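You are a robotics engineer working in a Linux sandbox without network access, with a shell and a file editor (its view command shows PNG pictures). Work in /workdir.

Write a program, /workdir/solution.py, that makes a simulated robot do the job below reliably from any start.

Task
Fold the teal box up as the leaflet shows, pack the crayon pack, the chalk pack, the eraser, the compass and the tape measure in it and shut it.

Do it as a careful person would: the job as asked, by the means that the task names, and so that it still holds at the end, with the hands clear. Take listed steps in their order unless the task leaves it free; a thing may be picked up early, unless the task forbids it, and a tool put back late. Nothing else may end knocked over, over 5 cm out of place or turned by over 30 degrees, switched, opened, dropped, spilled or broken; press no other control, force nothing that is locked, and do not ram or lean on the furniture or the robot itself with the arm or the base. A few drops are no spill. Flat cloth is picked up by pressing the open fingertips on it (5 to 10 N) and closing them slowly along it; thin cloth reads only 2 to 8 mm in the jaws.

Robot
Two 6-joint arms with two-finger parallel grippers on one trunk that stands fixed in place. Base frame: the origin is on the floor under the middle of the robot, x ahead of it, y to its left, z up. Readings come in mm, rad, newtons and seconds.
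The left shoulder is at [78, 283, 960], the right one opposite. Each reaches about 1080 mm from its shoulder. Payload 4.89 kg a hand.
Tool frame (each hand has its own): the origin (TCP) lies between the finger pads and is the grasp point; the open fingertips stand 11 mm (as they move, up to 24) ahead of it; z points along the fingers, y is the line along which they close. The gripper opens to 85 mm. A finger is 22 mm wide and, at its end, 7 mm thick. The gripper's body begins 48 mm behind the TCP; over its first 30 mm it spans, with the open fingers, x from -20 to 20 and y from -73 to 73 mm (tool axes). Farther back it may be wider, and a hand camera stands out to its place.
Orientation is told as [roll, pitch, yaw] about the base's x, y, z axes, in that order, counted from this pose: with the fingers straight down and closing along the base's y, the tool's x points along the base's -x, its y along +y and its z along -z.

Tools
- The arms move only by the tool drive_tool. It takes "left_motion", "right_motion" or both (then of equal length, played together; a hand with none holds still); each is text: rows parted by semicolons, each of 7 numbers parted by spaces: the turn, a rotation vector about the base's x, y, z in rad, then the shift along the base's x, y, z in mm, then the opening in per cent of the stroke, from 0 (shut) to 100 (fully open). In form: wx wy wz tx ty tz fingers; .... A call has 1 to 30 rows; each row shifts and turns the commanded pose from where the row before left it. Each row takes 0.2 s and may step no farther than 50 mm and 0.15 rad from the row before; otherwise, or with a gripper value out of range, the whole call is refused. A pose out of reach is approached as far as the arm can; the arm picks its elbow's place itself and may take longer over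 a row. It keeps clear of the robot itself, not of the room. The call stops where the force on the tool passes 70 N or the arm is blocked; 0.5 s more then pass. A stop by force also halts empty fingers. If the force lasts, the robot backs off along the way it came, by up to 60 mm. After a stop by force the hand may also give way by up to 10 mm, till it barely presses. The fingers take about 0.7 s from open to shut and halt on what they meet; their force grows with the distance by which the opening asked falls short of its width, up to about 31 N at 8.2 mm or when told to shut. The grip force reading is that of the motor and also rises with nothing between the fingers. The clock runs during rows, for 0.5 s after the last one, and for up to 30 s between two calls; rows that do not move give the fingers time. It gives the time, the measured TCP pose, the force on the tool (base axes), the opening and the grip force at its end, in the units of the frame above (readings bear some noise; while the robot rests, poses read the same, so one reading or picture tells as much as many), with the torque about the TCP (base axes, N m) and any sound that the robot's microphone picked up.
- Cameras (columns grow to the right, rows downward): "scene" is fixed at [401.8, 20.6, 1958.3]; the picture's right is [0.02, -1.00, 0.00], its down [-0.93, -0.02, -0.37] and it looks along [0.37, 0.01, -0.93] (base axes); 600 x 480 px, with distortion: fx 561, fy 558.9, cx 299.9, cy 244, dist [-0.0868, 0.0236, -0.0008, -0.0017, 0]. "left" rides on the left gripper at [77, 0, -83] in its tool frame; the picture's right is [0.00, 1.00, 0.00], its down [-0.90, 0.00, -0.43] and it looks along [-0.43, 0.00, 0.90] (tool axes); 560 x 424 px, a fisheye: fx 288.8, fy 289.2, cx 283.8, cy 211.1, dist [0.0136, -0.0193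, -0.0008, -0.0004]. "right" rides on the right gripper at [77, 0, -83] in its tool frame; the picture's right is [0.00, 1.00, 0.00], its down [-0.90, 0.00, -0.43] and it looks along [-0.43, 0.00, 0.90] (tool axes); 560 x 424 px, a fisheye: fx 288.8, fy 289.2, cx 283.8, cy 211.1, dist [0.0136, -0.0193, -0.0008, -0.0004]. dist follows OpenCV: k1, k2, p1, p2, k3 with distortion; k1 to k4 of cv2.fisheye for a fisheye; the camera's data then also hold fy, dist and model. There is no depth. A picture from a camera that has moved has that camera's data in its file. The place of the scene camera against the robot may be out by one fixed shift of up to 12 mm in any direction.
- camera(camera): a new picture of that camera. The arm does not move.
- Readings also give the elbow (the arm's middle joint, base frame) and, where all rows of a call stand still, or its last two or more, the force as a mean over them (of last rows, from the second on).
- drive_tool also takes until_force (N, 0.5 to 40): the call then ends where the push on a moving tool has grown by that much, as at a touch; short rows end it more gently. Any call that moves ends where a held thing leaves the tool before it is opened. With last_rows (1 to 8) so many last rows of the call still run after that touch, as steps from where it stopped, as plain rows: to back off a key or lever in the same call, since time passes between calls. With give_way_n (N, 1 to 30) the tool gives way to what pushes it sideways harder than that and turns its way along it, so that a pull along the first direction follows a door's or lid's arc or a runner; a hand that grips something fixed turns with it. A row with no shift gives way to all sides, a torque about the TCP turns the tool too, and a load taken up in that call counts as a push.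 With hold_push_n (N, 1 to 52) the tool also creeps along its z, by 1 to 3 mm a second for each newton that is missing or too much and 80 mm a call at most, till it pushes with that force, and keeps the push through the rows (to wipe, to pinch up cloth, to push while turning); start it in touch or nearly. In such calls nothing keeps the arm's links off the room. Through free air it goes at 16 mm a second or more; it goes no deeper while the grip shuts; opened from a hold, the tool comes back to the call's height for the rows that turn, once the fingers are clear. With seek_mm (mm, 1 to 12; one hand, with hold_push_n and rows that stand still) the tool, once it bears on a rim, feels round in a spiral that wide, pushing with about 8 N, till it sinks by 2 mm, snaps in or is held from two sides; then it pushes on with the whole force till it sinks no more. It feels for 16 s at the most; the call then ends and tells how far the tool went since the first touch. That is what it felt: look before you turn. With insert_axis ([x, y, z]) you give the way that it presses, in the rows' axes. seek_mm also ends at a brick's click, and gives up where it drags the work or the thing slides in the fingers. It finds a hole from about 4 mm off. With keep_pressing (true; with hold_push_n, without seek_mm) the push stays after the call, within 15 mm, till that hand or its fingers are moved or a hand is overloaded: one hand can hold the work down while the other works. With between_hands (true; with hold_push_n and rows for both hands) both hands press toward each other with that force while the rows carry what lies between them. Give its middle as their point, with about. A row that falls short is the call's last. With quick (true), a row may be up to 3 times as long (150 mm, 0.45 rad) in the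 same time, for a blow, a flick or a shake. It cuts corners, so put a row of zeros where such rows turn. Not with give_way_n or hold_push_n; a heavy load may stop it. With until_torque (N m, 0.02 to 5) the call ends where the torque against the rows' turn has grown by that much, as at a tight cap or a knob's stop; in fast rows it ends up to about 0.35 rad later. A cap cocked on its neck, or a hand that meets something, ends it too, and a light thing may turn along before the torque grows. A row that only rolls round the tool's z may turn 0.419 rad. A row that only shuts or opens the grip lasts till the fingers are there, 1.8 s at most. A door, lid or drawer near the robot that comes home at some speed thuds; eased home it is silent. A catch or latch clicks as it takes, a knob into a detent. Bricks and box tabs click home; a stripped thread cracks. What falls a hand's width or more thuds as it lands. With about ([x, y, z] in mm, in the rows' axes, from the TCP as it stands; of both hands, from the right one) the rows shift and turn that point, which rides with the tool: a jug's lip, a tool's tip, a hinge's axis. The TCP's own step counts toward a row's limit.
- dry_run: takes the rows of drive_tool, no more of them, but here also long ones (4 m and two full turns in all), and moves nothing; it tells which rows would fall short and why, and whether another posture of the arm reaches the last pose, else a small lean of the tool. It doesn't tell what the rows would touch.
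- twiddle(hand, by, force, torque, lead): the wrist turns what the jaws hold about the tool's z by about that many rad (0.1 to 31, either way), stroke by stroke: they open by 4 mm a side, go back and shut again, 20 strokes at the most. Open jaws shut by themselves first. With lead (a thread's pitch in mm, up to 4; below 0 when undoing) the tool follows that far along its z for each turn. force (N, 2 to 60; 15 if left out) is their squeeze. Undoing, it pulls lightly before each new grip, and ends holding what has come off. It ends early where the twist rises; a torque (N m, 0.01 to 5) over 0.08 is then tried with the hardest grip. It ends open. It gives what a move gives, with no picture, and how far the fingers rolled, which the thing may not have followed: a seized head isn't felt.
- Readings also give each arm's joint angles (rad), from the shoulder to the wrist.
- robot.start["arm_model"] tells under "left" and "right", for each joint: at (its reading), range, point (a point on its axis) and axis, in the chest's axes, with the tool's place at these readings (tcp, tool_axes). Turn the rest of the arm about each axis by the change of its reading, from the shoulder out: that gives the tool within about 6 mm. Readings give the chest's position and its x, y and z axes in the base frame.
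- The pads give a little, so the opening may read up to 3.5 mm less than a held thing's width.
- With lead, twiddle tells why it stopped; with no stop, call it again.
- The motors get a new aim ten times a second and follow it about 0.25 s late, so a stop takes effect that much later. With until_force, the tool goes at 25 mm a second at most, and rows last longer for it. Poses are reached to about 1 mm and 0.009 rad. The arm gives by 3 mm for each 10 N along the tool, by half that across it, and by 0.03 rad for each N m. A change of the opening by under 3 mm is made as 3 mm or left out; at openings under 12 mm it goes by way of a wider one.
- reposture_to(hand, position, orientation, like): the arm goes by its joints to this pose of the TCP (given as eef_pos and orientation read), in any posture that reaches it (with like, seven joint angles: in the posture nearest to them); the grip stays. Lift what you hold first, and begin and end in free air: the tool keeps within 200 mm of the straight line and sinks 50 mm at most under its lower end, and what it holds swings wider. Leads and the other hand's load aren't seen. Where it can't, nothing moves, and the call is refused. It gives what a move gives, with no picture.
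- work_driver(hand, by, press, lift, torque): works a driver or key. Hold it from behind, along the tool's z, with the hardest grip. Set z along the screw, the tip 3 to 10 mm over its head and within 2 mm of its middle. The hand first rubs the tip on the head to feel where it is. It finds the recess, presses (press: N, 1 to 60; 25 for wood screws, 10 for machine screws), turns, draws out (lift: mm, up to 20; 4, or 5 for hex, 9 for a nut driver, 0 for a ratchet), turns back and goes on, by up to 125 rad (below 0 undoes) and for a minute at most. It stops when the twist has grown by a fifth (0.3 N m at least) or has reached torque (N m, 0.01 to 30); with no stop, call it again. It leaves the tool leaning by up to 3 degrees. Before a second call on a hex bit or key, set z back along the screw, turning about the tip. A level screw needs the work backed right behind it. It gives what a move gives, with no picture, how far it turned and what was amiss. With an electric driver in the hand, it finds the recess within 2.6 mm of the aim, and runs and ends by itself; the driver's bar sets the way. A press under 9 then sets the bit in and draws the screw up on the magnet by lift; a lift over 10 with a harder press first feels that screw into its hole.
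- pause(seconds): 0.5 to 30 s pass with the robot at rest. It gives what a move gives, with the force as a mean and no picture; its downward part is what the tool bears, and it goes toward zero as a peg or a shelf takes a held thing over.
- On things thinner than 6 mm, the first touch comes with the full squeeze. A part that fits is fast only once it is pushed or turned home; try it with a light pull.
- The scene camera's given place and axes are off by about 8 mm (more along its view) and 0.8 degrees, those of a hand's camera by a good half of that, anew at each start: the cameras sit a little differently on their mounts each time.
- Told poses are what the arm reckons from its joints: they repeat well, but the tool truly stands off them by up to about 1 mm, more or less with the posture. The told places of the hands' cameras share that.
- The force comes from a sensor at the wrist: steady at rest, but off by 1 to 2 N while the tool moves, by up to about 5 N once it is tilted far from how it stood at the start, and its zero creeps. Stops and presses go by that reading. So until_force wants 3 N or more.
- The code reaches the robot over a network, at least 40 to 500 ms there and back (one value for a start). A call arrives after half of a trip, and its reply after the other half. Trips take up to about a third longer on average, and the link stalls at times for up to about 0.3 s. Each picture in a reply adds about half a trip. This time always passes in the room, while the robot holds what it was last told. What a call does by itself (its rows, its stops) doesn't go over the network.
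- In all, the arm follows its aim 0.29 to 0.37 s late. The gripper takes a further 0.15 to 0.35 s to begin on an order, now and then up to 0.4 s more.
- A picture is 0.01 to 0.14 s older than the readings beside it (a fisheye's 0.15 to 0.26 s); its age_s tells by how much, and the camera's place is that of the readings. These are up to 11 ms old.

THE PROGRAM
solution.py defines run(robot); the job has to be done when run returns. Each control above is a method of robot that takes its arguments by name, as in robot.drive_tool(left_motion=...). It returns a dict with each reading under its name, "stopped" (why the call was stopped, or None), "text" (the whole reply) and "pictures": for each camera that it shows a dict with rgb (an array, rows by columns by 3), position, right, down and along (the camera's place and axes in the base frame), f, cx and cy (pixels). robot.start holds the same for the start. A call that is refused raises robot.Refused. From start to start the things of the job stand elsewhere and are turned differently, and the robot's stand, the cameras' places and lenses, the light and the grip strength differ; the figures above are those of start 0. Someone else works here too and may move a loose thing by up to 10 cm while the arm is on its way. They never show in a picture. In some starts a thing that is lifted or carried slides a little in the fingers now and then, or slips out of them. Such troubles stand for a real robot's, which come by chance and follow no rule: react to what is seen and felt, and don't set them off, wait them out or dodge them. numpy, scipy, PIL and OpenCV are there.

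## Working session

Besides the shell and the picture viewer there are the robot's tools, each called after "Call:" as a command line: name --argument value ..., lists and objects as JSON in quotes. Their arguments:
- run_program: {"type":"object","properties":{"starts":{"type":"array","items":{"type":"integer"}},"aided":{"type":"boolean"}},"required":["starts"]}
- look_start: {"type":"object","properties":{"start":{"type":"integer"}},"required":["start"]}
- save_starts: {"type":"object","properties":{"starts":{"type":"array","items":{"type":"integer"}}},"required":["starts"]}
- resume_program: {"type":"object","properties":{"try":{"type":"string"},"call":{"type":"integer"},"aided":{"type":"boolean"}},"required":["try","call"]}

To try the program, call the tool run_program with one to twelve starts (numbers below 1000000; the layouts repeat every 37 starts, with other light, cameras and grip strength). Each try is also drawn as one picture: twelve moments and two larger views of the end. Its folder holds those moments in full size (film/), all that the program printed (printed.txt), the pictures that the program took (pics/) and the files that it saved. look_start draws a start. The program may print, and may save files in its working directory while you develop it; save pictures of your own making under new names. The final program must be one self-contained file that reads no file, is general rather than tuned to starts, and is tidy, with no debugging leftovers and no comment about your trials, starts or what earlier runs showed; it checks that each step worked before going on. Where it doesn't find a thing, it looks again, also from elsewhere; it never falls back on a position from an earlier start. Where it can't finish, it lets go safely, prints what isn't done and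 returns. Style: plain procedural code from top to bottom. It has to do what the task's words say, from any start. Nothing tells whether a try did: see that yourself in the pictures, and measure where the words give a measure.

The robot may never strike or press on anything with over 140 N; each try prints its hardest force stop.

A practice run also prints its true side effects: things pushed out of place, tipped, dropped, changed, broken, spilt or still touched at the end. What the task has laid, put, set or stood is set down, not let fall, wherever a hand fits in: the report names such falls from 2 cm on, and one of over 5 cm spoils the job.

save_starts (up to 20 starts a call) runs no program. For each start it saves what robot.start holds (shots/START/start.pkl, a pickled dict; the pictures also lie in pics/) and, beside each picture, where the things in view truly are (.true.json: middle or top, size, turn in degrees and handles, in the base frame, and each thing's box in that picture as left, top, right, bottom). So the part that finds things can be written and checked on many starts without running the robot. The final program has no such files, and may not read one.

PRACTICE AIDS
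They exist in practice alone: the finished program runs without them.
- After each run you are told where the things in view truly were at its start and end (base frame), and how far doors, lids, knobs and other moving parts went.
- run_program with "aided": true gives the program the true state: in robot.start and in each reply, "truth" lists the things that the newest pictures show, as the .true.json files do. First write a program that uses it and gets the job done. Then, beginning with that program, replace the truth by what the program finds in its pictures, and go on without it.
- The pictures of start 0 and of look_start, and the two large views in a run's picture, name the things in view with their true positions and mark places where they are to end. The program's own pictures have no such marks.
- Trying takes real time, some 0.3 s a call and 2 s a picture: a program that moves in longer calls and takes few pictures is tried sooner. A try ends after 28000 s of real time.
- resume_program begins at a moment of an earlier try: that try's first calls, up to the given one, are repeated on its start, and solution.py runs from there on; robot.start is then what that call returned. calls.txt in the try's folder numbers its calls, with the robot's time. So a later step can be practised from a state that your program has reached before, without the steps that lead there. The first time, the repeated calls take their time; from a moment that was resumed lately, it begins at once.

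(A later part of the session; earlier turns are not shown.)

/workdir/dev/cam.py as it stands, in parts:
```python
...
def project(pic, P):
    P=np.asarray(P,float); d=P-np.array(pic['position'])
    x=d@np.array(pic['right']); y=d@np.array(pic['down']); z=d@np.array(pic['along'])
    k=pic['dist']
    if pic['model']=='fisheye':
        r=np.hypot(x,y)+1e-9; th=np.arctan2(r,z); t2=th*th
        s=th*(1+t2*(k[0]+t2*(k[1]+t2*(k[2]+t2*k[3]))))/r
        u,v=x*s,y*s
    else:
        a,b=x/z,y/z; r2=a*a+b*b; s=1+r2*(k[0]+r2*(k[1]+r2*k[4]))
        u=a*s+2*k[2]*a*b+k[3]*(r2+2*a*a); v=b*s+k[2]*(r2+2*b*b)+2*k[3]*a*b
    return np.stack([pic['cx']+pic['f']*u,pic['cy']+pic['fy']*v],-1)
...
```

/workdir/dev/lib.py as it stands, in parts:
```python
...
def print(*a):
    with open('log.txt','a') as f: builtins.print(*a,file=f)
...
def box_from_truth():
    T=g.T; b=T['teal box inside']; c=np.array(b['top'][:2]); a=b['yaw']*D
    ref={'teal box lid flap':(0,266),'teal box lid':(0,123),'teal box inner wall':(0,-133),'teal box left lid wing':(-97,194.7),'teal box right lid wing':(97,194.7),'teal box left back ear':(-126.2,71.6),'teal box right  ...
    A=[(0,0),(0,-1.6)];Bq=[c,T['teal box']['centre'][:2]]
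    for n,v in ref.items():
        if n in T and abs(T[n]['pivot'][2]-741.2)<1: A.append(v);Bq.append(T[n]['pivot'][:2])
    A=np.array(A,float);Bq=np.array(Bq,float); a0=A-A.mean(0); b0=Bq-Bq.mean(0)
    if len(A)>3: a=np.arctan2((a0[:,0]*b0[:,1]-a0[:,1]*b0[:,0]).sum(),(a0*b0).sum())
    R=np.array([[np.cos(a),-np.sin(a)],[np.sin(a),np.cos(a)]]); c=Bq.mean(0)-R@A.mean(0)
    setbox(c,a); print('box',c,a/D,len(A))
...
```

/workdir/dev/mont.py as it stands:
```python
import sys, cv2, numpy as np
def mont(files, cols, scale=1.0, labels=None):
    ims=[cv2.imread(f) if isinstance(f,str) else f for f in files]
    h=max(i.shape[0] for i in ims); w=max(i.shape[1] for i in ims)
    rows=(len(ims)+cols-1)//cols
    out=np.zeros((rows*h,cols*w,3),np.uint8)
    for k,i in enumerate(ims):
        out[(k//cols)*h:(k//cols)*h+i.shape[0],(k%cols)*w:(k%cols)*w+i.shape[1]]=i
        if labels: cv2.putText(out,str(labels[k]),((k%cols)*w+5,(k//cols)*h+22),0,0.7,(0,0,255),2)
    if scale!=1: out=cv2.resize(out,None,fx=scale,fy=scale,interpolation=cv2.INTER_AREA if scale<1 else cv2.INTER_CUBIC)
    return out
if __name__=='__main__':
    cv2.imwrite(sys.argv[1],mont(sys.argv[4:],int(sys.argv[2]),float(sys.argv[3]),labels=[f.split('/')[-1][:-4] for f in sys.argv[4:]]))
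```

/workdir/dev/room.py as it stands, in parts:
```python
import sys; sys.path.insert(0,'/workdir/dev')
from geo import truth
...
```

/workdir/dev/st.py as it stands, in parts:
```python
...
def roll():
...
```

View /workdir/v/a.png

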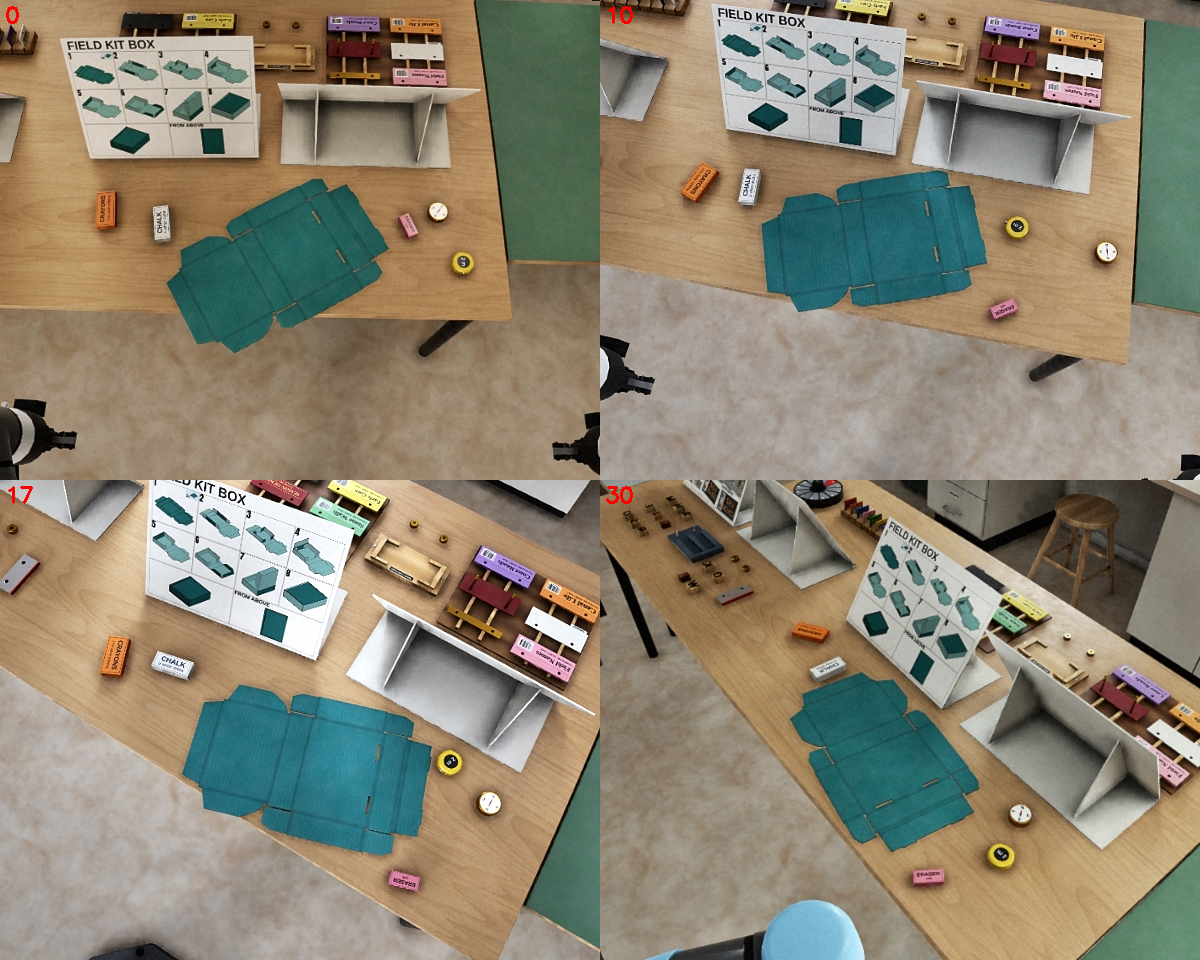

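View /workdir/v/b.png

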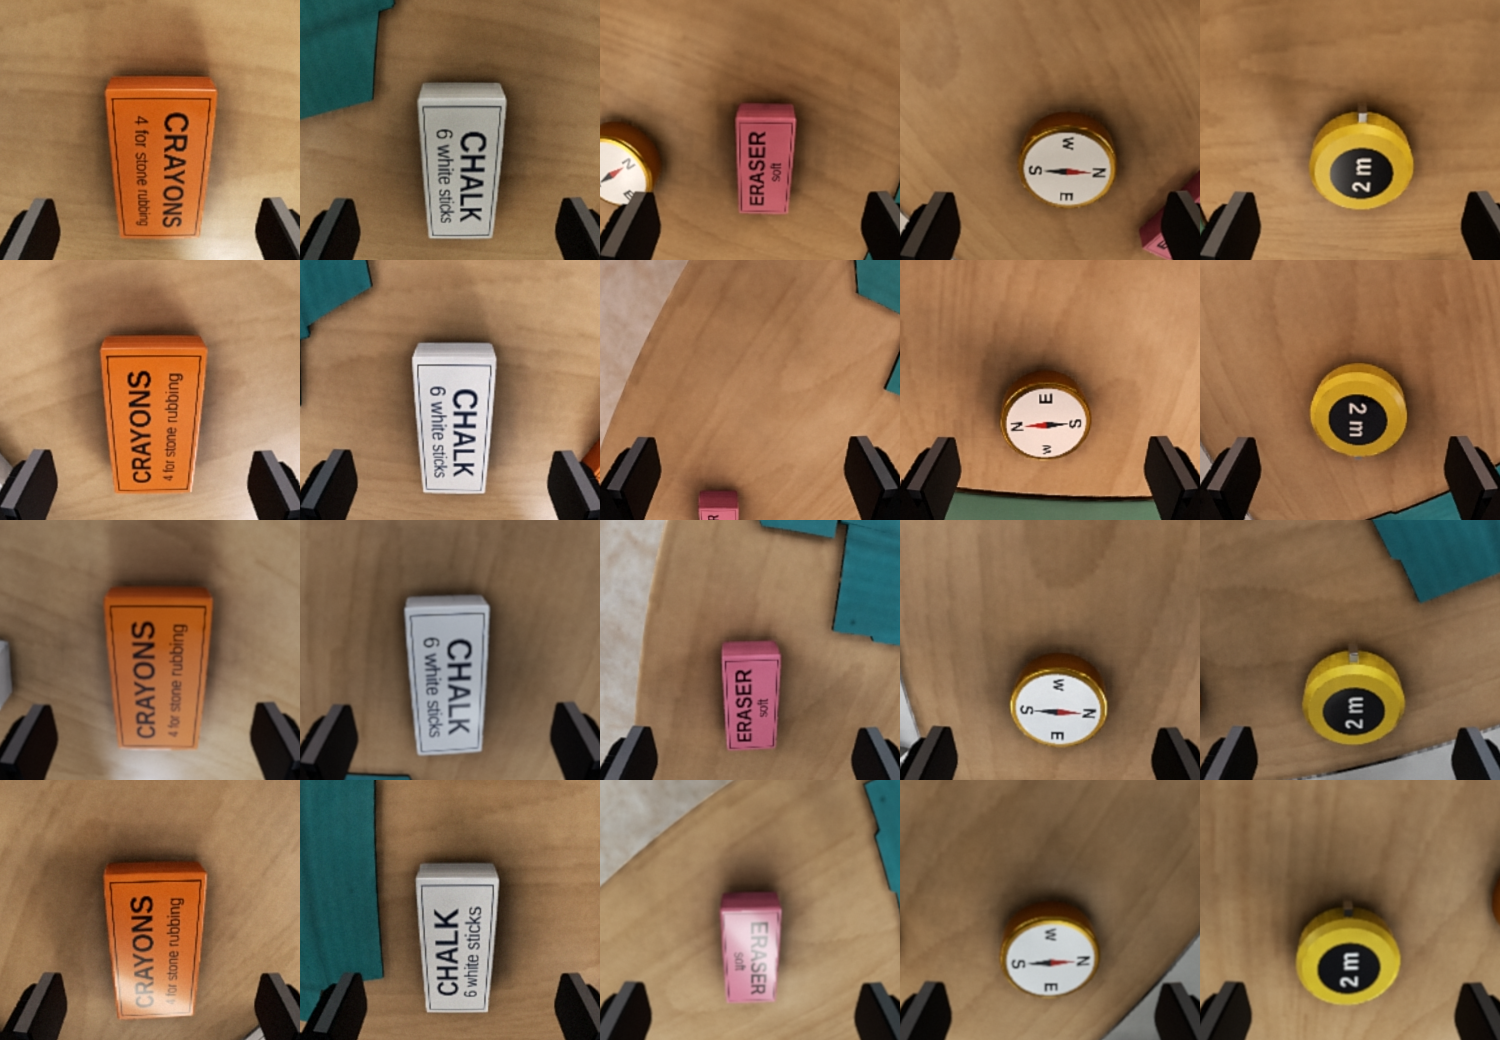

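```bash
cd /workdir; mkdir -p src; cat > src/a_head.py <<'E'
"""Fold the teal mailer box, pack five things into it and shut it.

Box frame (mm): origin on the table under the middle of the box's floor, u away from the
robot, v toward the lid, z up. Where the lid lies to the robot's right, the frame is a mirror
image and the hands swap their parts. Angles are in degrees; a fold angle is 0 when flat.
"""
import re
from types import SimpleNamespace

import cv2
import numpy as np
from scipy.spatial.transform import Rotation

TABLE = 740.0
U, V, Z = np.eye(3)
DOWN = np.diag([-1.0, 1.0, -1.0])
HANDS = ("left", "right")
SIDES = (("far", 1), ("near", -1))

# What the program knows as it goes: the last reply, the hands' aims, the box, the cameras.
S = SimpleNamespace()


class Trouble(Exception):
    """A step that could not be done."""


def sin(a):
    return np.sin(np.radians(a))


def cos(a):
    return np.cos(np.radians(a))


def turn(vector):
    return Rotation.from_rotvec(np.radians(vector)).as_matrix()


def wrap(a, period=360):
    return (a + period / 2) % period - period / 2


E
cat > src/b_shapes.py <<'E'
# ---------------------------------------------------------------- shapes

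def slab(outline, low, high, cuts=""):
    """A convex slab as half-spaces, with points along its rims. Edges marked x are bare cuts."""
    a = np.array(outline, float)
    step = np.roll(a, -1, 0) - a
    length = np.linalg.norm(step, axis=1)
    along = step / length[:, None]
    out = along[:, ::-1] * (1, -1)
    out *= np.sign(((a - a.mean(0)) * out).sum(1))[:, None]
    planes, painted = np.zeros((18, 4)), np.ones(18, bool)
    planes[:2] = (0, 0, 1, high), (0, 0, -1, -low)
    planes[2:len(a) + 2, :2], planes[2:len(a) + 2, 3] = out, (out * a).sum(1)
    for i, mark in enumerate(cuts):
        painted[i + 2] = mark != "x"
        planes[i + 2, 3] += mark != "x"
    rim = [(*(a[i] + step[i] * (k + 0.5) / n), z, *along[i], 0)
           for i, n in enumerate(np.ceil(length / 9).astype(int)) for k in range(n) for z in (low, high)]
    return SimpleNamespace(planes=planes, painted=painted, rim=np.array(rim), outline=a)


def band(half0, v0, half1, v1):
    return [(-half0, v0), (half0, v0), (half1, v1), (-half1, v1)]


def disc(radius):
    return [(radius * cos(a), radius * sin(a)) for a in np.arange(0, 360, 22.5)]


def make_blank():
    """The panels of the box: name -> (shape, parent, a point of its crease, the way it sticks out)."""
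    def panel(outline, cuts, parent=None, u=0, v=0, out=U):
        return slab(outline, 0, 3, cuts), parent, np.array([u, v, 1.5]), out

    panels = {
        "floor": panel(band(101.3, -78.2, 101.3, 75), "----"),
        "front wall": panel(band(103, -78.2, 103, -126.2), "-x-x", "floor", 0, -78.2, -V),
        "wall top": panel(band(99, -126.2, 99, -133), "-x-x", "front wall", 0, -126.2, -V),
        "inner wall": panel(band(99, -133, 96, -178), "-xxx", "wall top", 0, -133, -V),
        "back wall": panel(band(101, 75, 101, 123), "-x-x", "floor", 0, 75, V),
        "lid": panel(band(97, 123, 97, 266), "----", "back wall", 0, 123, V),
        "flap": panel(band(92, 266, 81, 306), "-xxx", "lid", 0, 266, V)}
    for end, s in SIDES:
        side = np.array([(101.3, -75), (150.3, -75), (150.3, 71.5), (101.3, 71.5)]) * (s, 1)
        front = np.array([(105, -75), (148, -75), (148, -113.5), (138, -133.5), (105, -133.5)]) * (s, 1)
        back = np.array([(105, 71.5), (148, 71.5), (148, 106), (138, 126), (105, 126)]) * (s, 1)
        wing = np.array([(97, 258), (97, 131), (112, 137), (126, 152), (138, 175), (138, 245)]) * (s, 1)
        panels[end + " side"] = panel(side, "-x--", "floor", s * 101.3, 0, s * U)
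        panels[end + " front ear"] = panel(front, "-xxxx", end + " side", 0, -75, -V)
        panels[end + " back ear"] = panel(back, "-xxxx", end + " side", 0, 71.5, V)
        panels[end + " wing"] = panel(wing, "-xxxxx", "lid", s * 97, 0, s * U)
    return panels


PANELS = make_blank()

# The things to pack: size, the part of them that the cameras go by, and its colour.
THINGS = {
    "crayon pack": ((90, 46, 18), slab(band(45, -23, 45, 23), 0, 18), "orange"),
    "chalk pack": ((84, 36, 20), slab(band(42, -18, 42, 18), 0, 20), "white"),
    "eraser": ((56, 26, 17), slab(band(28, -13, 28, 13), 0, 17), "pink"),
    "compass": ((48, 48, 17), slab(disc(20.5), 16, 17), "white"),
    "tape measure": ((50, 50, 19), slab(disc(25.3), 2, 16), "yellow")}

# Colours as log(red / green) and log(green / blue), counted from the table's.
TABLE_HUE = np.array([0.26, 0.35])
HUES = {"table": [(0, 0), (0.12, 0.2)], "teal": [(-1.2, -0.35), (-2.0, -0.35)], "white": [(-0.24, -0.33)],
        "orange": [(0.42, 0.55), (0.6, 0.95)], "pink": [(0.5, -0.65), (0.1, -0.5)], "yellow": [(-0.08, 0.85)]}


def parts(q):
    """The slabs of the box or thing described by q, each with its turn and shift in the base frame."""
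    base = turn(Z * q["yaw"]) * (1, q.get("mirror", 1), 1), np.array([q["x"], q["y"], TABLE + q["z"]])
    if q["name"] in THINGS:
        return [(THINGS[q["name"]][1], *base)]
    placed = {}
    for name, (shape, parent, crease, out) in PANELS.items():
        rot, shift = placed[parent][1:] if parent else base
        fold = turn(np.array([out[1], -out[0], 0]) * q.get(name, 0))
        placed[name] = shape, rot @ fold, shift + rot @ (crease - fold @ crease)
    return list(placed.values())


def cast(q, origin, points):
    """For the rays from origin through points: how far they get, and whether they meet colour."""
    placed = parts(q)
    count = max(len(shape.outline) for shape, _, _ in placed) + 2
    normals = np.array([shape.planes[:count, :3] @ rot.T for shape, rot, _ in placed])
    gaps = np.array([shape.planes[:count, 3] - n @ (origin - shift) for (shape, _, shift), n in zip(placed, normals)])
    rays = points - origin
    rays /= np.linalg.norm(rays, axis=1, keepdims=True)
    rates = (rays @ normals.reshape(-1, 3).T).reshape(len(rays), *gaps.shape)
    with np.errstate(divide="ignore", invalid="ignore"):
        times = gaps / rates
    entries = np.where(rates < 0, times, -np.inf)
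    depth = entries.max(2)
    depth[(depth > np.where(rates > 0, times, np.inf).min(2)) | (depth < 0)] = np.inf
    first = depth.argmin(1)
    face = entries[np.arange(len(rays)), first].argmax(1)
    depth = depth.min(1)
    return depth, np.array([shape.painted for shape, _, _ in placed])[first, face] & np.isfinite(depth)


E
cat > src/c_see.py <<'E'
# ---------------------------------------------------------------- seeing

def eye(pic, q):
    """Place and axes of a picture's camera, with the correction of its mount that q or S holds."""
    mount = np.array([q.get((pic["camera"], i), S.mounts.get((pic["camera"], i), 0.0)) for i in range(6)])
    axes = np.array([pic["right"], pic["down"], pic["along"]], float)
    return np.array(pic["position"]) + mount[:3] @ axes, turn(mount[3:]) @ axes


def project(pic, q, points):
    origin, axes = eye(pic, q)
    x, y, z = np.moveaxis((points - origin) @ axes.T, -1, 0)
    k = pic["dist"]
    if pic["model"] == "fisheye":
        r = np.hypot(x, y) + 1e-9
        t = np.arctan2(r, z)
        scale = t * np.polyval([k[3], k[2], k[1], k[0], 1], t * t) / r
        a, b = x * scale, y * scale
    else:
        x, y = x / z, y / z
        r = x * x + y * y
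        scale = np.polyval([k[4], k[1], k[0], 1], r)
        a = x * scale + 2 * k[2] * x * y + k[3] * (r + 2 * x * x)
        b = y * scale + 2 * k[3] * x * y + k[2] * (r + 2 * y * y)
    return np.stack([pic["cx"] + pic["f"] * a, pic["cy"] + pic["fy"] * b], -1)


def sample(image, pixels, outside=0):
    pixels = pixels.astype(np.float32)
    return cv2.remap(image, pixels[..., 0], pixels[..., 1], cv2.INTER_LINEAR, borderValue=outside)


def prepare(pic, camera):
    """Add to a picture how much each pixel looks like each colour, and where the grippers hide things."""
    rgb = cv2.GaussianBlur(pic["rgb"].astype(np.float32), (0, 0), 0.7)
    red, green, blue = np.moveaxis(rgb, -1, 0)
    hue = np.dstack([np.log((red + 6) / (green + 6)), np.log((green + 6) / (blue + 6))])
    wood = hue[np.linalg.norm(hue - TABLE_HUE, axis=2) < 0.17]
    hue -= np.median(wood, 0) if len(wood) > 5000 else TABLE_HUE
    away = {name: np.min([np.linalg.norm(hue - h, axis=2) for h in hues], 0) for name, hues in HUES.items()}
    lit = np.clip((rgb.max(2) - 45) / 25, 0, 1)
    like = {name: lit * np.clip(0.5 + (np.min([d for n, d in away.items() if n != name], 0) - away[name]) / 0.4, 0, 1)
            for name in HUES}
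    like["teal"] = np.clip(((green - red) / (green + red + 12) - 0.04) / 0.3, 0, 1) * (blue > 0.75 * green - 3)
    dark = ((rgb.max(2) < 42) & (like["teal"] < 0.4)).astype(np.uint8)
    hidden = cv2.dilate(cv2.morphologyEx(dark, cv2.MORPH_OPEN, np.ones((7, 7))), np.ones((9, 9)))
    return dict(pic, camera=camera, like={n: m.astype(np.float32) for n, m in like.items()},
                chroma=(green + blue) / 2 - red, hidden=hidden)


def colour(q):
    return THINGS[q["name"]][2] if q["name"] in THINGS else "teal"


def search(pic, q, reach, yaws):
    """Where, within reach of q and at one of the yaws, its silhouette matches best: (score, pose)."""
    cell, half, height = (2, 60, 14) if q["name"] in THINGS else (5, 330, 3)

    def grid(size):
        x, y = np.meshgrid(*[np.arange(-(size // cell), size // cell + 1) * cell] * 2, indexing="ij")
        return np.stack([q["x"] + x, q["y"] + y, np.full(x.shape, TABLE + q["z"] + height)], -1)

    seen, patch = sample(pic["like"][colour(q)], project(pic, q, grid(half + reach))), grid(half)
    best = -1, q
    for yaw in yaws:
        mask = cast(dict(q, yaw=yaw), eye(pic, q)[0], patch.reshape(-1, 3))[1].reshape(patch.shape[:2])
        mask = mask.astype(np.float32)
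        ring = cv2.dilate(mask, np.ones((9, 9))) - mask
        scores = cv2.matchTemplate(seen, mask / mask.sum() - ring / ring.sum(), cv2.TM_CCORR)
        i, j = (np.array(np.unravel_index(scores.argmax(), scores.shape)) - len(scores) // 2) * cell
        if scores.max() > best[0]:
            best = float(scores.max()), dict(q, x=q["x"] + i, y=q["y"] + j, yaw=yaw)
    return best


def rim_points(q, shift=0):
    return np.vstack([(shape.rim[:, :3] + shift * shape.rim[:, 3:]) @ rot.T + at for shape, rot, at in parts(q)])


def outline(pic, q):
    """The rim points at which the picture should show the colour end, and the way out of it."""
    origin, points = eye(pic, q)[0], rim_points(q)
    rays = points - origin
    dist = np.linalg.norm(rays, axis=1)
    across = np.cross(rays, rim_points(q, 1) - points)
    across /= np.linalg.norm(across, axis=1, keepdims=True) + 1e-9
    wide = across * (1.4 * dist / pic["f"])[:, None]
    depth, met = cast(q, origin, np.vstack([points - wide, points - across / 8, points + across / 8, points + wide]))
    depth, met = depth.reshape(4, -1), met.reshape(4, -1)
    sign = met[1].astype(int) - met[2]
    pixels = project(pic, q, points)
    keep = (sign != 0) & (met[0] == met[1]) & (met[2] == met[3]) & (abs(depth[1:3].min(0) - dist) < 5)
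    keep &= sample(pic["hidden"], pixels[None], 1)[0] == 0
    tangent = project(pic, q, rim_points(q, 1)) - pixels
    out = tangent[:, ::-1] * (1, -1) / (np.linalg.norm(tangent, axis=1, keepdims=True) + 1e-9)
    out *= np.sign(((project(pic, q, points + across * sign[:, None]) - pixels) * out).sum(1))[:, None]
    return np.flatnonzero(keep), pixels[keep], out[keep]


def edges(pic, q, pixels, out, reach):
    """How many pixels outward the colour really ends at each of these points; nan where it doesn't."""
    if not len(pixels):
        return np.zeros(0)
    offsets = np.arange(-reach - 3, reach + 3.1, 0.5)
    lines = pixels[:, None] + out[:, None] * offsets[:, None]
    like = sample(pic["like"][colour(q)], lines)
    fall = (like[:, :-6] - like[:, 6:])[:, 3:-3] * (sample(pic["hidden"], lines, 1)[:, 6:-6] == 0)
    at = (fall * (1 - 0.4 * abs(offsets[6:-6]) / reach)).argmax(1)
    rows = np.arange(len(at))[:, None]
    sharp = sample(pic["chroma"], lines) if colour(q) == "teal" else like
    near = at[:, None] + 6 + np.arange(-4, 5)
    slope = np.maximum(sharp[rows, near - 1] - sharp[rows, near + 1], 0) ** 2 + 1e-9
    return np.where(fall[rows[:, 0], at] > 0.35, (slope * offsets[near]).sum(1) / slope.sum(1), np.nan)


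def agreement(pic, q, reach=2):
    """How many of the outline's points the picture bears out, and how many it should."""
    index, pixels, out = outline(pic, q)
    return int((abs(edges(pic, q, pixels, out, reach)) <= reach).sum()), len(index)


def fit(pics, q, spread, reaches=(12, 7, 4, 3, 2)):
    """Adjust the entries of q named in spread, each about that unsure, till the outline meets the edges."""
    names, sigma = list(spread), np.array(list(spread.values()), float)
    prior, q = np.array([q[n] for n in names], float), dict(q)
    for reach in reaches:
        errors, slopes = [], []
        for pic in pics:
            index, pixels, out = outline(pic, q)
            offset = edges(pic, q, pixels, out, reach)
            ok = np.isfinite(offset)
            moved = [dict(q, **{}) | {n: q[n] + 0.05} for n in names]
            shifts = [project(pic, m, rim_points(m)[index[ok]]) - pixels[ok] for m in moved]
            slopes.append(np.array([(s * out[ok]).sum(1) / 0.05 for s in shifts]).T)
            errors.append(offset[ok])
        errors, slopes = np.concatenate(errors), np.vstack(slopes)
        pull, change = (prior - [q[n] for n in names]) / sigma ** 2, np.zeros(len(names))
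        for scale in (reach, reach / 2, reach / 4, reach / 4):
            weighted = slopes.T / (1 + ((errors - slopes @ change) / scale) ** 2) ** 2
            change = np.linalg.solve(weighted @ slopes + np.diag(sigma ** -2), weighted @ errors + pull)
        q.update({n: q[n] + c for n, c in zip(names, change)})
    return q


E
sed -i 's/dict(q, \*\*{}) | {n: q\[n\] + 0.05}/{**q, n: q[n] + 0.05}/' src/c_see.py
cat > dev/P.py <<'E'
import glob,pickle,json,time
exec(''.join(open(f).read() for f in sorted(glob.glob('/workdir/src/[a-y]_*.py'))))
np.set_printoptions(precision=2,suppress=True,linewidth=200)
S.mounts={}
import sys; sys.path.insert(0,'/workdir/dev')
from mont import mont
TN={'far side':'right side','near side':'left side','far front ear':'right front ear','near front ear':'left front ear','far back ear':'right back ear','near back ear':'left back ear','far wing':'right lid wing','near wing':'left lid wing','flap':'lid flap'}
def flat(x,y,yaw): return dict({n:0. for n in PANELS},name='box',x=x,y=y,z=0.,yaw=yaw,mirror=1)
def draw(pic,q,k=2,reach=3):
    im=cv2.resize(np.clip(255*(pic['rgb'][...,::-1]/255.)**.7,0,255).astype(np.uint8),None,fx=k,fy=k,interpolation=cv2.INTER_CUBIC)
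    for qq in (q if isinstance(q,list) else [q]):
        i,px,out=outline(pic,qq); e=edges(pic,qq,px,out,reach)
        for p,o,d in zip(px,out,e):
            c=tuple(int(round(x)) for x in (p+.5)*k-.5); cv2.circle(im,c,1 if k<2 else 2,(0,0,255) if not abs(d)<2 else (0,255,255) if abs(d)>.7 else (0,255,0),-1)
    return im
def load(f):
    p=json.load(open(f[:-4]+'.json')); p['rgb']=cv2.imread(f)[...,::-1].copy(); return prepare(p,f[:-4].split('_')[-1])
E
cat > /tmp/t1.py <<'E'
exec(open('/workdir/dev/P.py').read())
ims=[]
for s in (0,10,17,30):
    d=pickle.load(open(f'/workdir/runs/044_start{s}/data.pkl','rb')); S.mounts={}
    t=time.time(); pic=prepare(d[0][2],'scene'); t1=time.time()
    sc,q=search(pic,flat(800,0,0),300,range(0,360,6)); t2=time.time(); q=fit([pic],q,dict(x=20,y=20,yaw=5),(6,4,3,2))
    print(s,'scene',round(sc,2),np.array([q['x'],q['y'],q['yaw']]),d[0][3]['teal box inside']['top'],d[0][3]['teal box inside']['yaw'],agreement(pic,q),np.diff([t,t1,t2,time.time()]))
    b=[x[3]['teal box inside'] for x in d[1:9] if 'teal box inside' in x[3]][0]
    pics=[prepare(x[2],x[1]) for x in d[1:9]]
    for h,pp in (('right',pics[:4]),('left',pics[4:])):
        q=flat(b['top'][0]+4,b['top'][1]-4,b['yaw']+1.); q.update({(h,i):0. for i in range(6)}); t=time.time()
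        q=fit(pp,q,dict({(h,i):5 if i<3 else .6 for i in range(6)},x=20,y=20,yaw=5),(14,10,7,4,3,2,2))
        print('  ',h,np.array([q['x'],q['y'],q['yaw']]),b['top'],np.array([q[h,i] for i in range(6)]),[agreement(p,q,1) for p in pp],round(time.time()-t,1))
        S.mounts.update({k:v for k,v in q.items() if isinstance(k,tuple)})
        q={k:v for k,v in q.items() if isinstance(k,str)}
        print('      each',*[np.array([r[k]-q[k] for k in ('x','y','yaw')]) for r in [fit([p],q,dict(x=20,y=20,yaw=5),(3,2)) for p in pp]])
        if s==0: ims+=[draw(p,q,1) for p in pp]
cv2.imwrite('/workdir/v/a.png',mont(ims,3,1,['']*8))
E
python3 /tmp/t1.py
```

```text
0 scene 0.93 [864.84  28.71  30.77] [841.0, 29.0, 743.0] 31.0 (214, 214) [0.15 2.3  0.07]
   right [830.31  30.38  21.37] [830.0, 32.0, 743.0] [-0.37  2.9   4.73 -0.25  0.14  0.1 ] [(188, 225), (145, 186), (165, 225), (137, 186)] 0.5
      each [ 0.18  0.29 -0.  ] [ 0.08  0.24 -0.16] [ 0.05 -0.48  0.04] [0.2  0.19 0.15]
   left [829.62  31.46  21.51] [830.0, 32.0, 743.0] [-2.59 -2.59  1.86  0.41 -0.42  0.04] [(194, 219), (116, 139), (173, 207), (143, 176)] 0.5
      each [-0.2   0.12  0.01] [ 0.33 -0.69  0.04] [-0.47  0.31 -0.04] [ 0.16 -0.06 -0.06]
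10 scene 0.89 [824.66  62.82  21.01] [832.0, 76.0, 743.0] 21.0 (211, 212) [0.1  2.22 0.07]
   right [817.34  76.93  15.34] [817.0, 77.0, 743.0] [ 1.28  6.53 -8.37 -0.01 -0.03  0.04] [(195, 221), (195, 221), (163, 203), (132, 163)] 0.5
      each [ 0.1   0.09 -0.05] [ 0.13  0.23 -0.06] [ 0.02 -0.32 -0.02] [-0.1   0.91  0.17]
   left [816.28  78.01  15.12] [817.0, 77.0, 743.0] [-0.19  0.06 -2.65  0.11 -0.1   0.29] [(197, 216), (120, 141), (176, 209), (145, 177)] 0.5
      each [-0.08  0.14  0.  ] [ 0.1  -0.25 -0.04] [-0.36  0.77  0.  ] [ 0.08 -0.11 -0.07]
17 scene 0.92 [ 814.96 -137.14   18.35] [824.0, -158.0, 743.0] 18.0 (175, 214) [0.1  2.25 0.07]
   right [ 795.95 -141.5     8.8 ] [797.0, -139.0, 743.0] [ 0.41 -5.69  2.01 -0.09  0.18  0.13] [(200, 237), (106, 132), (165, 201), (138, 190)] 0.5
      each [ 0.03  0.05 -0.  ] [-0.25  0.42 -0.09] [-0.23 -0.31  0.1 ] [ 0.12  0.37 -0.04]
   left [ 797.69 -139.25    9.19] [797.0, -139.0, 743.0] [-0.79  3.44 -1.04  0.12 -0.25 -0.66] [(193, 216), (120, 158), (170, 212), (136, 172)] 0.5
      each [0.35 0.62 0.08] [ 0.01 -0.69  0.1 ] [-0.19  0.77  0.04] [ 0.13 -0.45 -0.09]
30 scene 0.87 [800.27  26.04 351.45] [814.0, 28.0, 743.0] -9.0 (221, 221) [0.1  2.22 0.06]
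   right [786.84  26.37  -7.14] [787.0, 29.0, 743.0] [ 1.25 -2.17  6.28  0.22  0.09  0.23] [(198, 241), (124, 162), (140, 209), (124, 185)] 0.5
      each [ 0.22 -0.02  0.02] [ 0.02  0.79 -0.14] [-0.27 -1.04  0.08] [0.77 0.37 0.19]
   left [786.9   27.74  -7.04] [787.0, 29.0, 743.0] [-4.11 -0.45 -4.92  0.15  0.04  0.22] [(194, 216), (115, 142), (173, 210), (146, 178)] 0.5
      each [0.02 0.21 0.02] [ 0.02 -0.29  0.  ] [-0.06  1.08  0.  ] [ 0.04 -0.08 -0.07]
```

View /workdir/v/a.png

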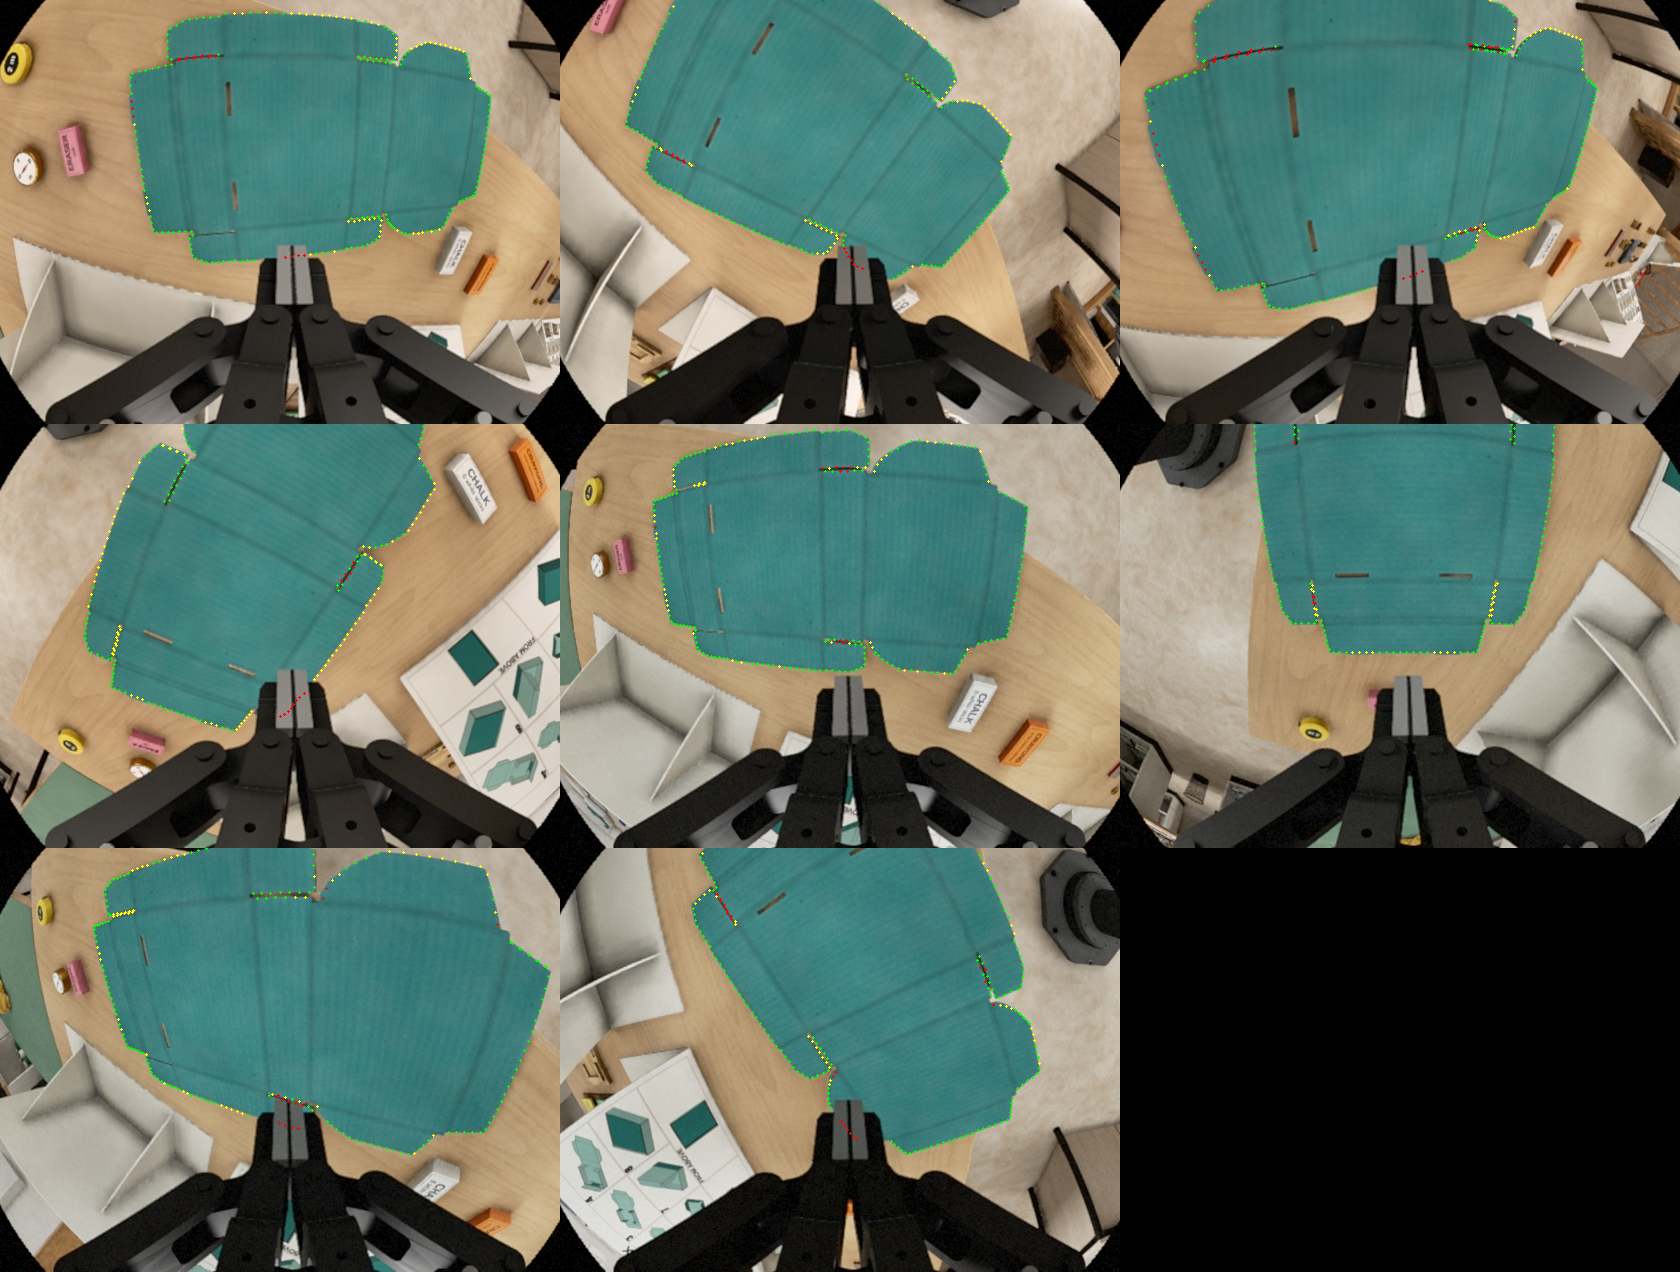

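```bash
cd /workdir; cat > /tmp/t2.py <<'E'
exec(open('/workdir/dev/P.py').read())
import collections
acc=collections.defaultdict(list)
owner=[(n,k) for n,p in PANELS.items() for k in range(len(p[0].rim))]
err=[]
for s in (0,10,17,30):
    d=pickle.load(open(f'/workdir/runs/044_start{s}/data.pkl','rb')); S.mounts={}
    b=[x[3]['teal box inside'] for x in d[1:9] if 'teal box inside' in x[3]][0]
    pics=[prepare(x[2],x[1]) for x in d[1:9]]
    for h,pp in (('right',pics[:4]),('left',pics[4:])):
        q=flat(b['top'][0]+4,b['top'][1]-4,b['yaw']+1.); q.update({(h,i):0. for i in range(6)})
        q=fit(pp,q,dict({(h,i):5 if i<3 else .4 for i in range(6)},x=20,y=20,yaw=5),(14,10,7,4,3,2,2))
        # truth from all pivots
        T={}
        for x in d[1:9]: T.update(x[3])
        es=[]
        for n,(sh,par,cr,out) in PANELS.items():
            t=T.get('teal box '+TN.get(n,n))
            if t and 'pivot' in t:
                e=(np.array(t['pivot'][:2])-[q['x'],q['y']])@turn(Z*q['yaw'])[:2,:2]
                es.append((out[0]!=0,(e-cr[:2])@abs(out[:2])))
        es=np.array(es); err.append([es[es[:,0]==1,1].mean(),es[es[:,0]==0,1].mean()])
        for p in pp:
            i,px,out=outline(p,q); e=edges(p,q,px,out,4)
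            P=rim_points(q)[i]; T1=rim_points(q,1)[i]-P; o=np.cross(T1,Z); g=((project(p,q,P+o)-px)*out).sum(1)
            for k,ee,gg in zip(i,e,g):
                if np.isfinite(ee) and abs(gg)>.6: acc[owner[k]].append(ee/abs(gg))
print(np.array(err).T)
for n,p in PANELS.items():
    sh=p[0]; groups=collections.OrderedDict()
    for k,r in enumerate(sh.rim):
        if r[2]==3 and len(acc[n,k])>3: groups.setdefault(tuple(np.round(r[3:5],2)),[]).append((r[:2],np.median(acc[n,k])))
    for t,g in groups.items(): print(n,np.round(g[0][0]),np.round(g[-1][0]),np.round([x[1] for x in g],1))
E
python3 /tmp/t2.py | cut -c1-190
```

```text
[[ 0.02  0.39  0.28  0.63  0.75 -0.47  0.3   0.59]
 [ 1.12 -0.13  0.51 -0.8   2.64  0.82  2.57  1.17]]
front wall [103. -82.] [ 103. -122.] [-1.6 -1.2 -1.3 -1.4 -1.4]
front wall [-103. -122.] [-103.  -82.] [-1.5 -1.3 -1.2 -1.2 -1.2 -1.5]
wall top [  99. -130.] [  99. -130.] [-0.5]
wall top [ -99. -130.] [ -99. -130.] [-0.4]
inner wall [  99. -137.] [  96. -174.] [-0.4 -0.2 -0.2 -0.2 -0.1 -0. ]
inner wall [  92. -178.] [ -92. -178.] [0.5 0.4 0.7 2.9 2.9 2.8 1.2 0.2 0.3 0.3 0.3 0.2 0.2 0.2 0.2 1.  3.  3.  3.  0.6 0.2 0.2]
inner wall [ -96. -174.] [ -99. -137.] [-0.4 -0.3 -0.3 -0.3 -0.3 -0.5]
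back wall [101.  79.] [101. 119.] [-0.6 -0.4 -0.3 -0.4 -0.4 -0.2]
back wall [-101.  119.] [-101.   79.] [0.1 0.1 0.1 0.1 0.1 0.1]
flap [ 91. 270.] [ 82. 302.] [0.5 0.5 0.4 0.  0. ]
flap [ 76. 306.] [-76. 306.] [0.5 0.6 0.6 0.6 0.6 0.6 0.6 0.7 0.7 0.6 0.7 0.7 0.6 0.7 0.7 0.7 0.7 0.7]
flap [-82. 302.] [-91. 270.] [-0.4 -0.3 -0.2  0.1  0.2]
far side [150. -71.] [150.  67.] [-0.8 -0.7 -0.5 -0.5 -0.5 -0.5 -0.6 -0.5 -0.5 -0.5 -0.5 -0.5 -0.6 -0.6 -0.6 -0.6 -0.7]
far front ear [148. -79.] [ 148. -110.] [-0.5 -0.2 -0.1 -0.2 -0.2]
far front ear [ 146. -117.] [ 140. -130.] [0.  0.1 0.1]
far front ear [ 134. -134.] [ 109. -134.] [0.4 0.4 0.4 0.4]
far front ear [ 105. -129.] [105. -79.] [-0.6 -1.5 -1.4 -1.1]
far back ear [148.  76.] [148. 102.] [-0.2 -0.2  0.  -0. ]
far back ear [146. 109.] [140. 123.] [0.1 0.2 0.2]
far back ear [134. 126.] [109. 126.] [0.9 1.  1.2 1.2]
far back ear [105. 122.] [105.  75.] [-1.  -1.4 -1.3 -1.3 -1.3 -1.2 -1.2]
far wing [101. 132.] [108. 136.] [1.3 0.9]
far wing [114. 140.] [124. 150.] [ 0.1  0.4 -0.3]
far wing [128. 156.] [136. 171.] [-0.6 -0.3 -0.7]
far wing [138. 179.] [138. 241.] [-0.8 -0.8 -0.8 -0.8 -0.8 -0.8 -0.7 -0.8]
far wing [134. 246.] [101. 257.] [-0.6  0.   0.6  1.   1.6]
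near side [-150.  -71.] [-150.   67.] [-1.  -0.9 -0.9 -0.9 -0.9 -0.8 -0.8 -0.8 -0.9 -0.8 -0.8 -0.9 -1.  -0.9 -0.9 -0.9 -1. ]
near front ear [-148.  -79.] [-148. -110.] [-0.5 -0.5 -0.5 -0.5 -0.5]
near front ear [-146. -117.] [-140. -130.] [-0.2 -0.2 -0.2]
near front ear [-134. -134.] [-109. -134.] [0.1 0.1 0.2 0. ]
near front ear [-105. -129.] [-105.  -79.] [-0.6 -1.6 -1.6 -1.7 -1.6 -1.5 -1.2]
near back ear [-148.   76.] [-148.  102.] [-0.6 -0.5 -0.4 -0.5]
near back ear [-146.  109.] [-140.  123.] [0.2 0.3 0.4]
near back ear [-134.  126.] [-109.  126.] [1.5 1.4 1.4 1.6]
near back ear [-105.  122.] [-105.   75.] [-0.5 -0.5 -0.4 -0.4 -0.4 -0.5 -0.6]
near wing [-101.  132.] [-108.  136.] [1.5 1. ]
near wing [-114.  140.] [-124.  150.] [ 0.5  0.4 -0.6]
near wing [-128.  156.] [-136.  171.] [-0.5 -0.5 -0.5]
near wing [-138.  179.] [-138.  241.] [-1.2 -1.2 -1.2 -1.1 -1.2 -1.2 -1.3 -1.4]
near wing [-134.  246.] [-101.  257.] [-0.8 -0.   0.5  0.9  1.7]
```

```bash
cd /workdir; python3 - <<'E'
import re
s=open('src/b_shapes.py').read()
s=s.replace("band(103, -78.2, 103, -126.2)","band(102, -78.2, 102, -126.2)").replace("band(99, -133, 96, -178)","band(98.8, -133, 96, -178.2)").replace("band(92, 266, 81, 306)","band(92.3, 266, 81, 306.5)")
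s=s.replace("(150.3, -75), (150.3, 71.5)","(149.7, -75), (149.7, 71.5)")
s=s.replace("[(105, -75), (148, -75), (148, -113.5), (138, -133.5), (105, -133.5)]","[(106, -75), (147.7, -75), (147.7, -114), (138, -133.7), (106, -133.7)]")
s=s.replace("[(105, 71.5), (148, 71.5), (148, 106), (138, 126), (105, 126)]","[(106, 71.5), (147.7, 71.5), (147.7, 107), (138, 127.2), (106, 127.2)]")
s=s.replace("[(97, 258), (97, 131), (112, 137), (126, 152), (138, 175), (138, 245)]","[(97, 260), (97, 129.5), (112, 136.5), (125.5, 152), (137.2, 175), (137.2, 244.5)]")
s=s.replace("""        panels[end + " side"]""","""        tab = np.array([(38, -178), (74, -178), (74, -181), (38, -181)]) * (s, 1)
        panels[end + " tab"] = panel(tab, "-xxx", "inner wall", 0, -178, -V)
        panels[end + " side"]""")
open('src/b_shapes.py','w').write(s)
E
python3 /tmp/t2.py | head -2
cat > /tmp/t3.py <<'E'
exec(open('/workdir/dev/P.py').read())
ims=[]
for s in (0,10,17,30):
    d=pickle.load(open(f'/workdir/runs/044_start{s}/data.pkl','rb')); S.mounts={}
    b=[x[3]['teal box inside'] for x in d[1:9] if 'teal box inside' in x[3]][0]
    pics=[prepare(x[2],x[1]) for x in d]
    for h,pp in (('right',pics[1:5]),('left',pics[5:9])):
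        q=flat(b['top'][0]+4,b['top'][1]-4,b['yaw']+1.); q.update({(h,i):0. for i in range(6)})
        q=fit(pp,q,dict({(h,i):5 if i<3 else .4 for i in range(6)},x=20,y=20,yaw=5),(14,10,7,4,3,2,2))
        S.mounts.update({k:v for k,v in q.items() if isinstance(k,tuple)})
    for k in range(9,19):
        n=d[k][0]; t=d[k][3].get(n)
        if not t: print('no truth'); continue
        t0=time.time()
        yaws=[0] if THINGS[n][0][0]==THINGS[n][0][1] else range(0,180,10)
        sc,q=search(pics[k],dict(name=n,x=t['centre'][0]+40,y=t['centre'][1]-30,z=0,yaw=0),130,yaws)
        q0=q; q=fit([pics[k]],q,dict(x=8,y=8,yaw=10 if len(yaws)>1 else .01),(9,5,3))
        print(s,n[:6],round(sc,2),np.round([q0['x']-t['centre'][0],q0['y']-t['centre'][1]]),np.round([q['x']-t['centre'][0],q['y']-t['centre'][1],wrap(q['yaw']-t['yaw'],180)*(len(yaws)>1)],1),agreement(pics[k],q),end=' | ' if k%2 else '\n')
        if k%2==0: ims.append(draw(pics[k],q,1)[70:330,130:430])
cv2.imwrite('/workdir/v/a.png',mont(ims,5,1,['']*20))
E
python3 /tmp/t3.py
```

```text
[[ 0.03 -0.16 -0.2   0.04  0.24 -1.42 -0.18  0.12]
 [ 0.6   0.47 -0.01 -0.24  2.39  1.19  2.34  1.74]]
0 crayon 0.84 [ 0. -2.] [-0.1 -1.4  0.1] (32, 32) | 0 crayon 0.7 [ 0. -2.] [ 0.2 -0.3  0.4] (23, 32)
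0 chalk  0.92 [2. 0.] [0.6 0.  0.5] (28, 28) | 0 chalk  0.86 [0. 0.] [0.6 0.2 0.1] (28, 28)
0 eraser 0.88 [2. 0.] [0.6 0.7 0.2] (20, 20) | 0 eraser 0.84 [2. 2.] [-0.1  1.6 -0.6] (20, 20)
0 compas 0.9 [0. 2.] [-0.6  1.  -0. ] (18, 18) | 0 compas 0.91 [-2.  2.] [-2.4  0.3 -0. ] (18, 18)
0 tape m 0.53 [2. 0.] [0.8 1.1 0. ] (29, 32) | 0 tape m 0.46 [2. 2.] [1.3 1.3 0. ] (31, 32)
10 crayon 0.72 [-2.  0.] [-1.7 -0.7 -0.2] (30, 32) | 10 crayon 0.83 [0. 0.] [-0.7  1.5  0.5] (24, 32)
10 chalk  0.9 [0. 0.] [ 0.   0.8 -0.1] (28, 28) | 10 chalk  0.87 [2. 2.] [ 0.2  1.  -0. ] (28, 28)
10 eraser 0.89 [2. 0.] [0.7 1.4 0.6] (20, 20) | 10 eraser 0.89 [0. 2.] [ 1.3  0.8 -0.3] (19, 19)
10 compas 0.92 [0. 2.] [1.  1.5 0. ] (18, 18) | 10 compas 0.93 [0. 0.] [0.4 0.2 0. ] (16, 18)
10 tape m 0.62 [0. 0.] [-0.5 -0.4 -0. ] (32, 32) | 10 tape m 0.55 [-2.  0.] [-1.3 -0.9 -0. ] (31, 32)
17 crayon 0.7 [ 0. -2.] [ 1.4 -0.5 -1.2] (24, 32) | 17 crayon 0.35 [-2. -4.] [1.5 0.2 0. ] (13, 32)
17 chalk  0.91 [2. 0.] [ 1.9 -0.4 -0.9] (25, 28) | 17 chalk  0.9 [ 2. -2.] [ 1.  -1.5 -1.2] (20, 28)
17 eraser 0.89 [ 0. -2.] [-0.1 -1.3  0.3] (20, 20) | 17 eraser 0.84 [ 0. -2.] [-1.2 -1.8  0.3] (19, 20)
17 compas 0.93 [0. 0.] [ 1.1 -0.6 -0. ] (18, 18) | 17 compas 0.92 [0. 2.] [ 0.6  0.5 -0. ] (18, 18)
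17 tape m 0.63 [ 2. -2.] [ 2.3 -2.4  0. ] (30, 32) | 17 tape m 0.6 [ 4. -4.] [ 2.2 -2.5  0. ] (32, 33)
30 crayon 0.79 [ 0. -2.] [-0.4 -0.5  0.9] (21, 32) | 30 crayon 0.4 [-10.  12.] [-10.3  11.8  -1.3] (8, 32)
30 chalk  0.89 [ 2. -2.] [ 0.4 -2.   0.7] (27, 28) | 30 chalk  0.85 [0. 0.] [ 0.5 -1.6  0.5] (28, 28)
30 eraser 0.87 [ 2. -2.] [ 0.6 -1.7 -0.3] (20, 20) | 30 eraser 0.59 [ 4. -4.] [ 0.8 -2.7  0.6] (17, 20)
30 compas 0.9 [0. 0.] [ 0.7 -1.2  0. ] (18, 18) | 30 compas 0.94 [ 0. -2.] [-0.1 -3.1  0. ] (12, 18)
30 tape m 0.6 [ 0. -4.] [-0.2 -3.5  0. ] (32, 32) | 30 tape m 0.6 [ 0. -6.] [-0.4 -5.3  0. ] (32, 33)
```

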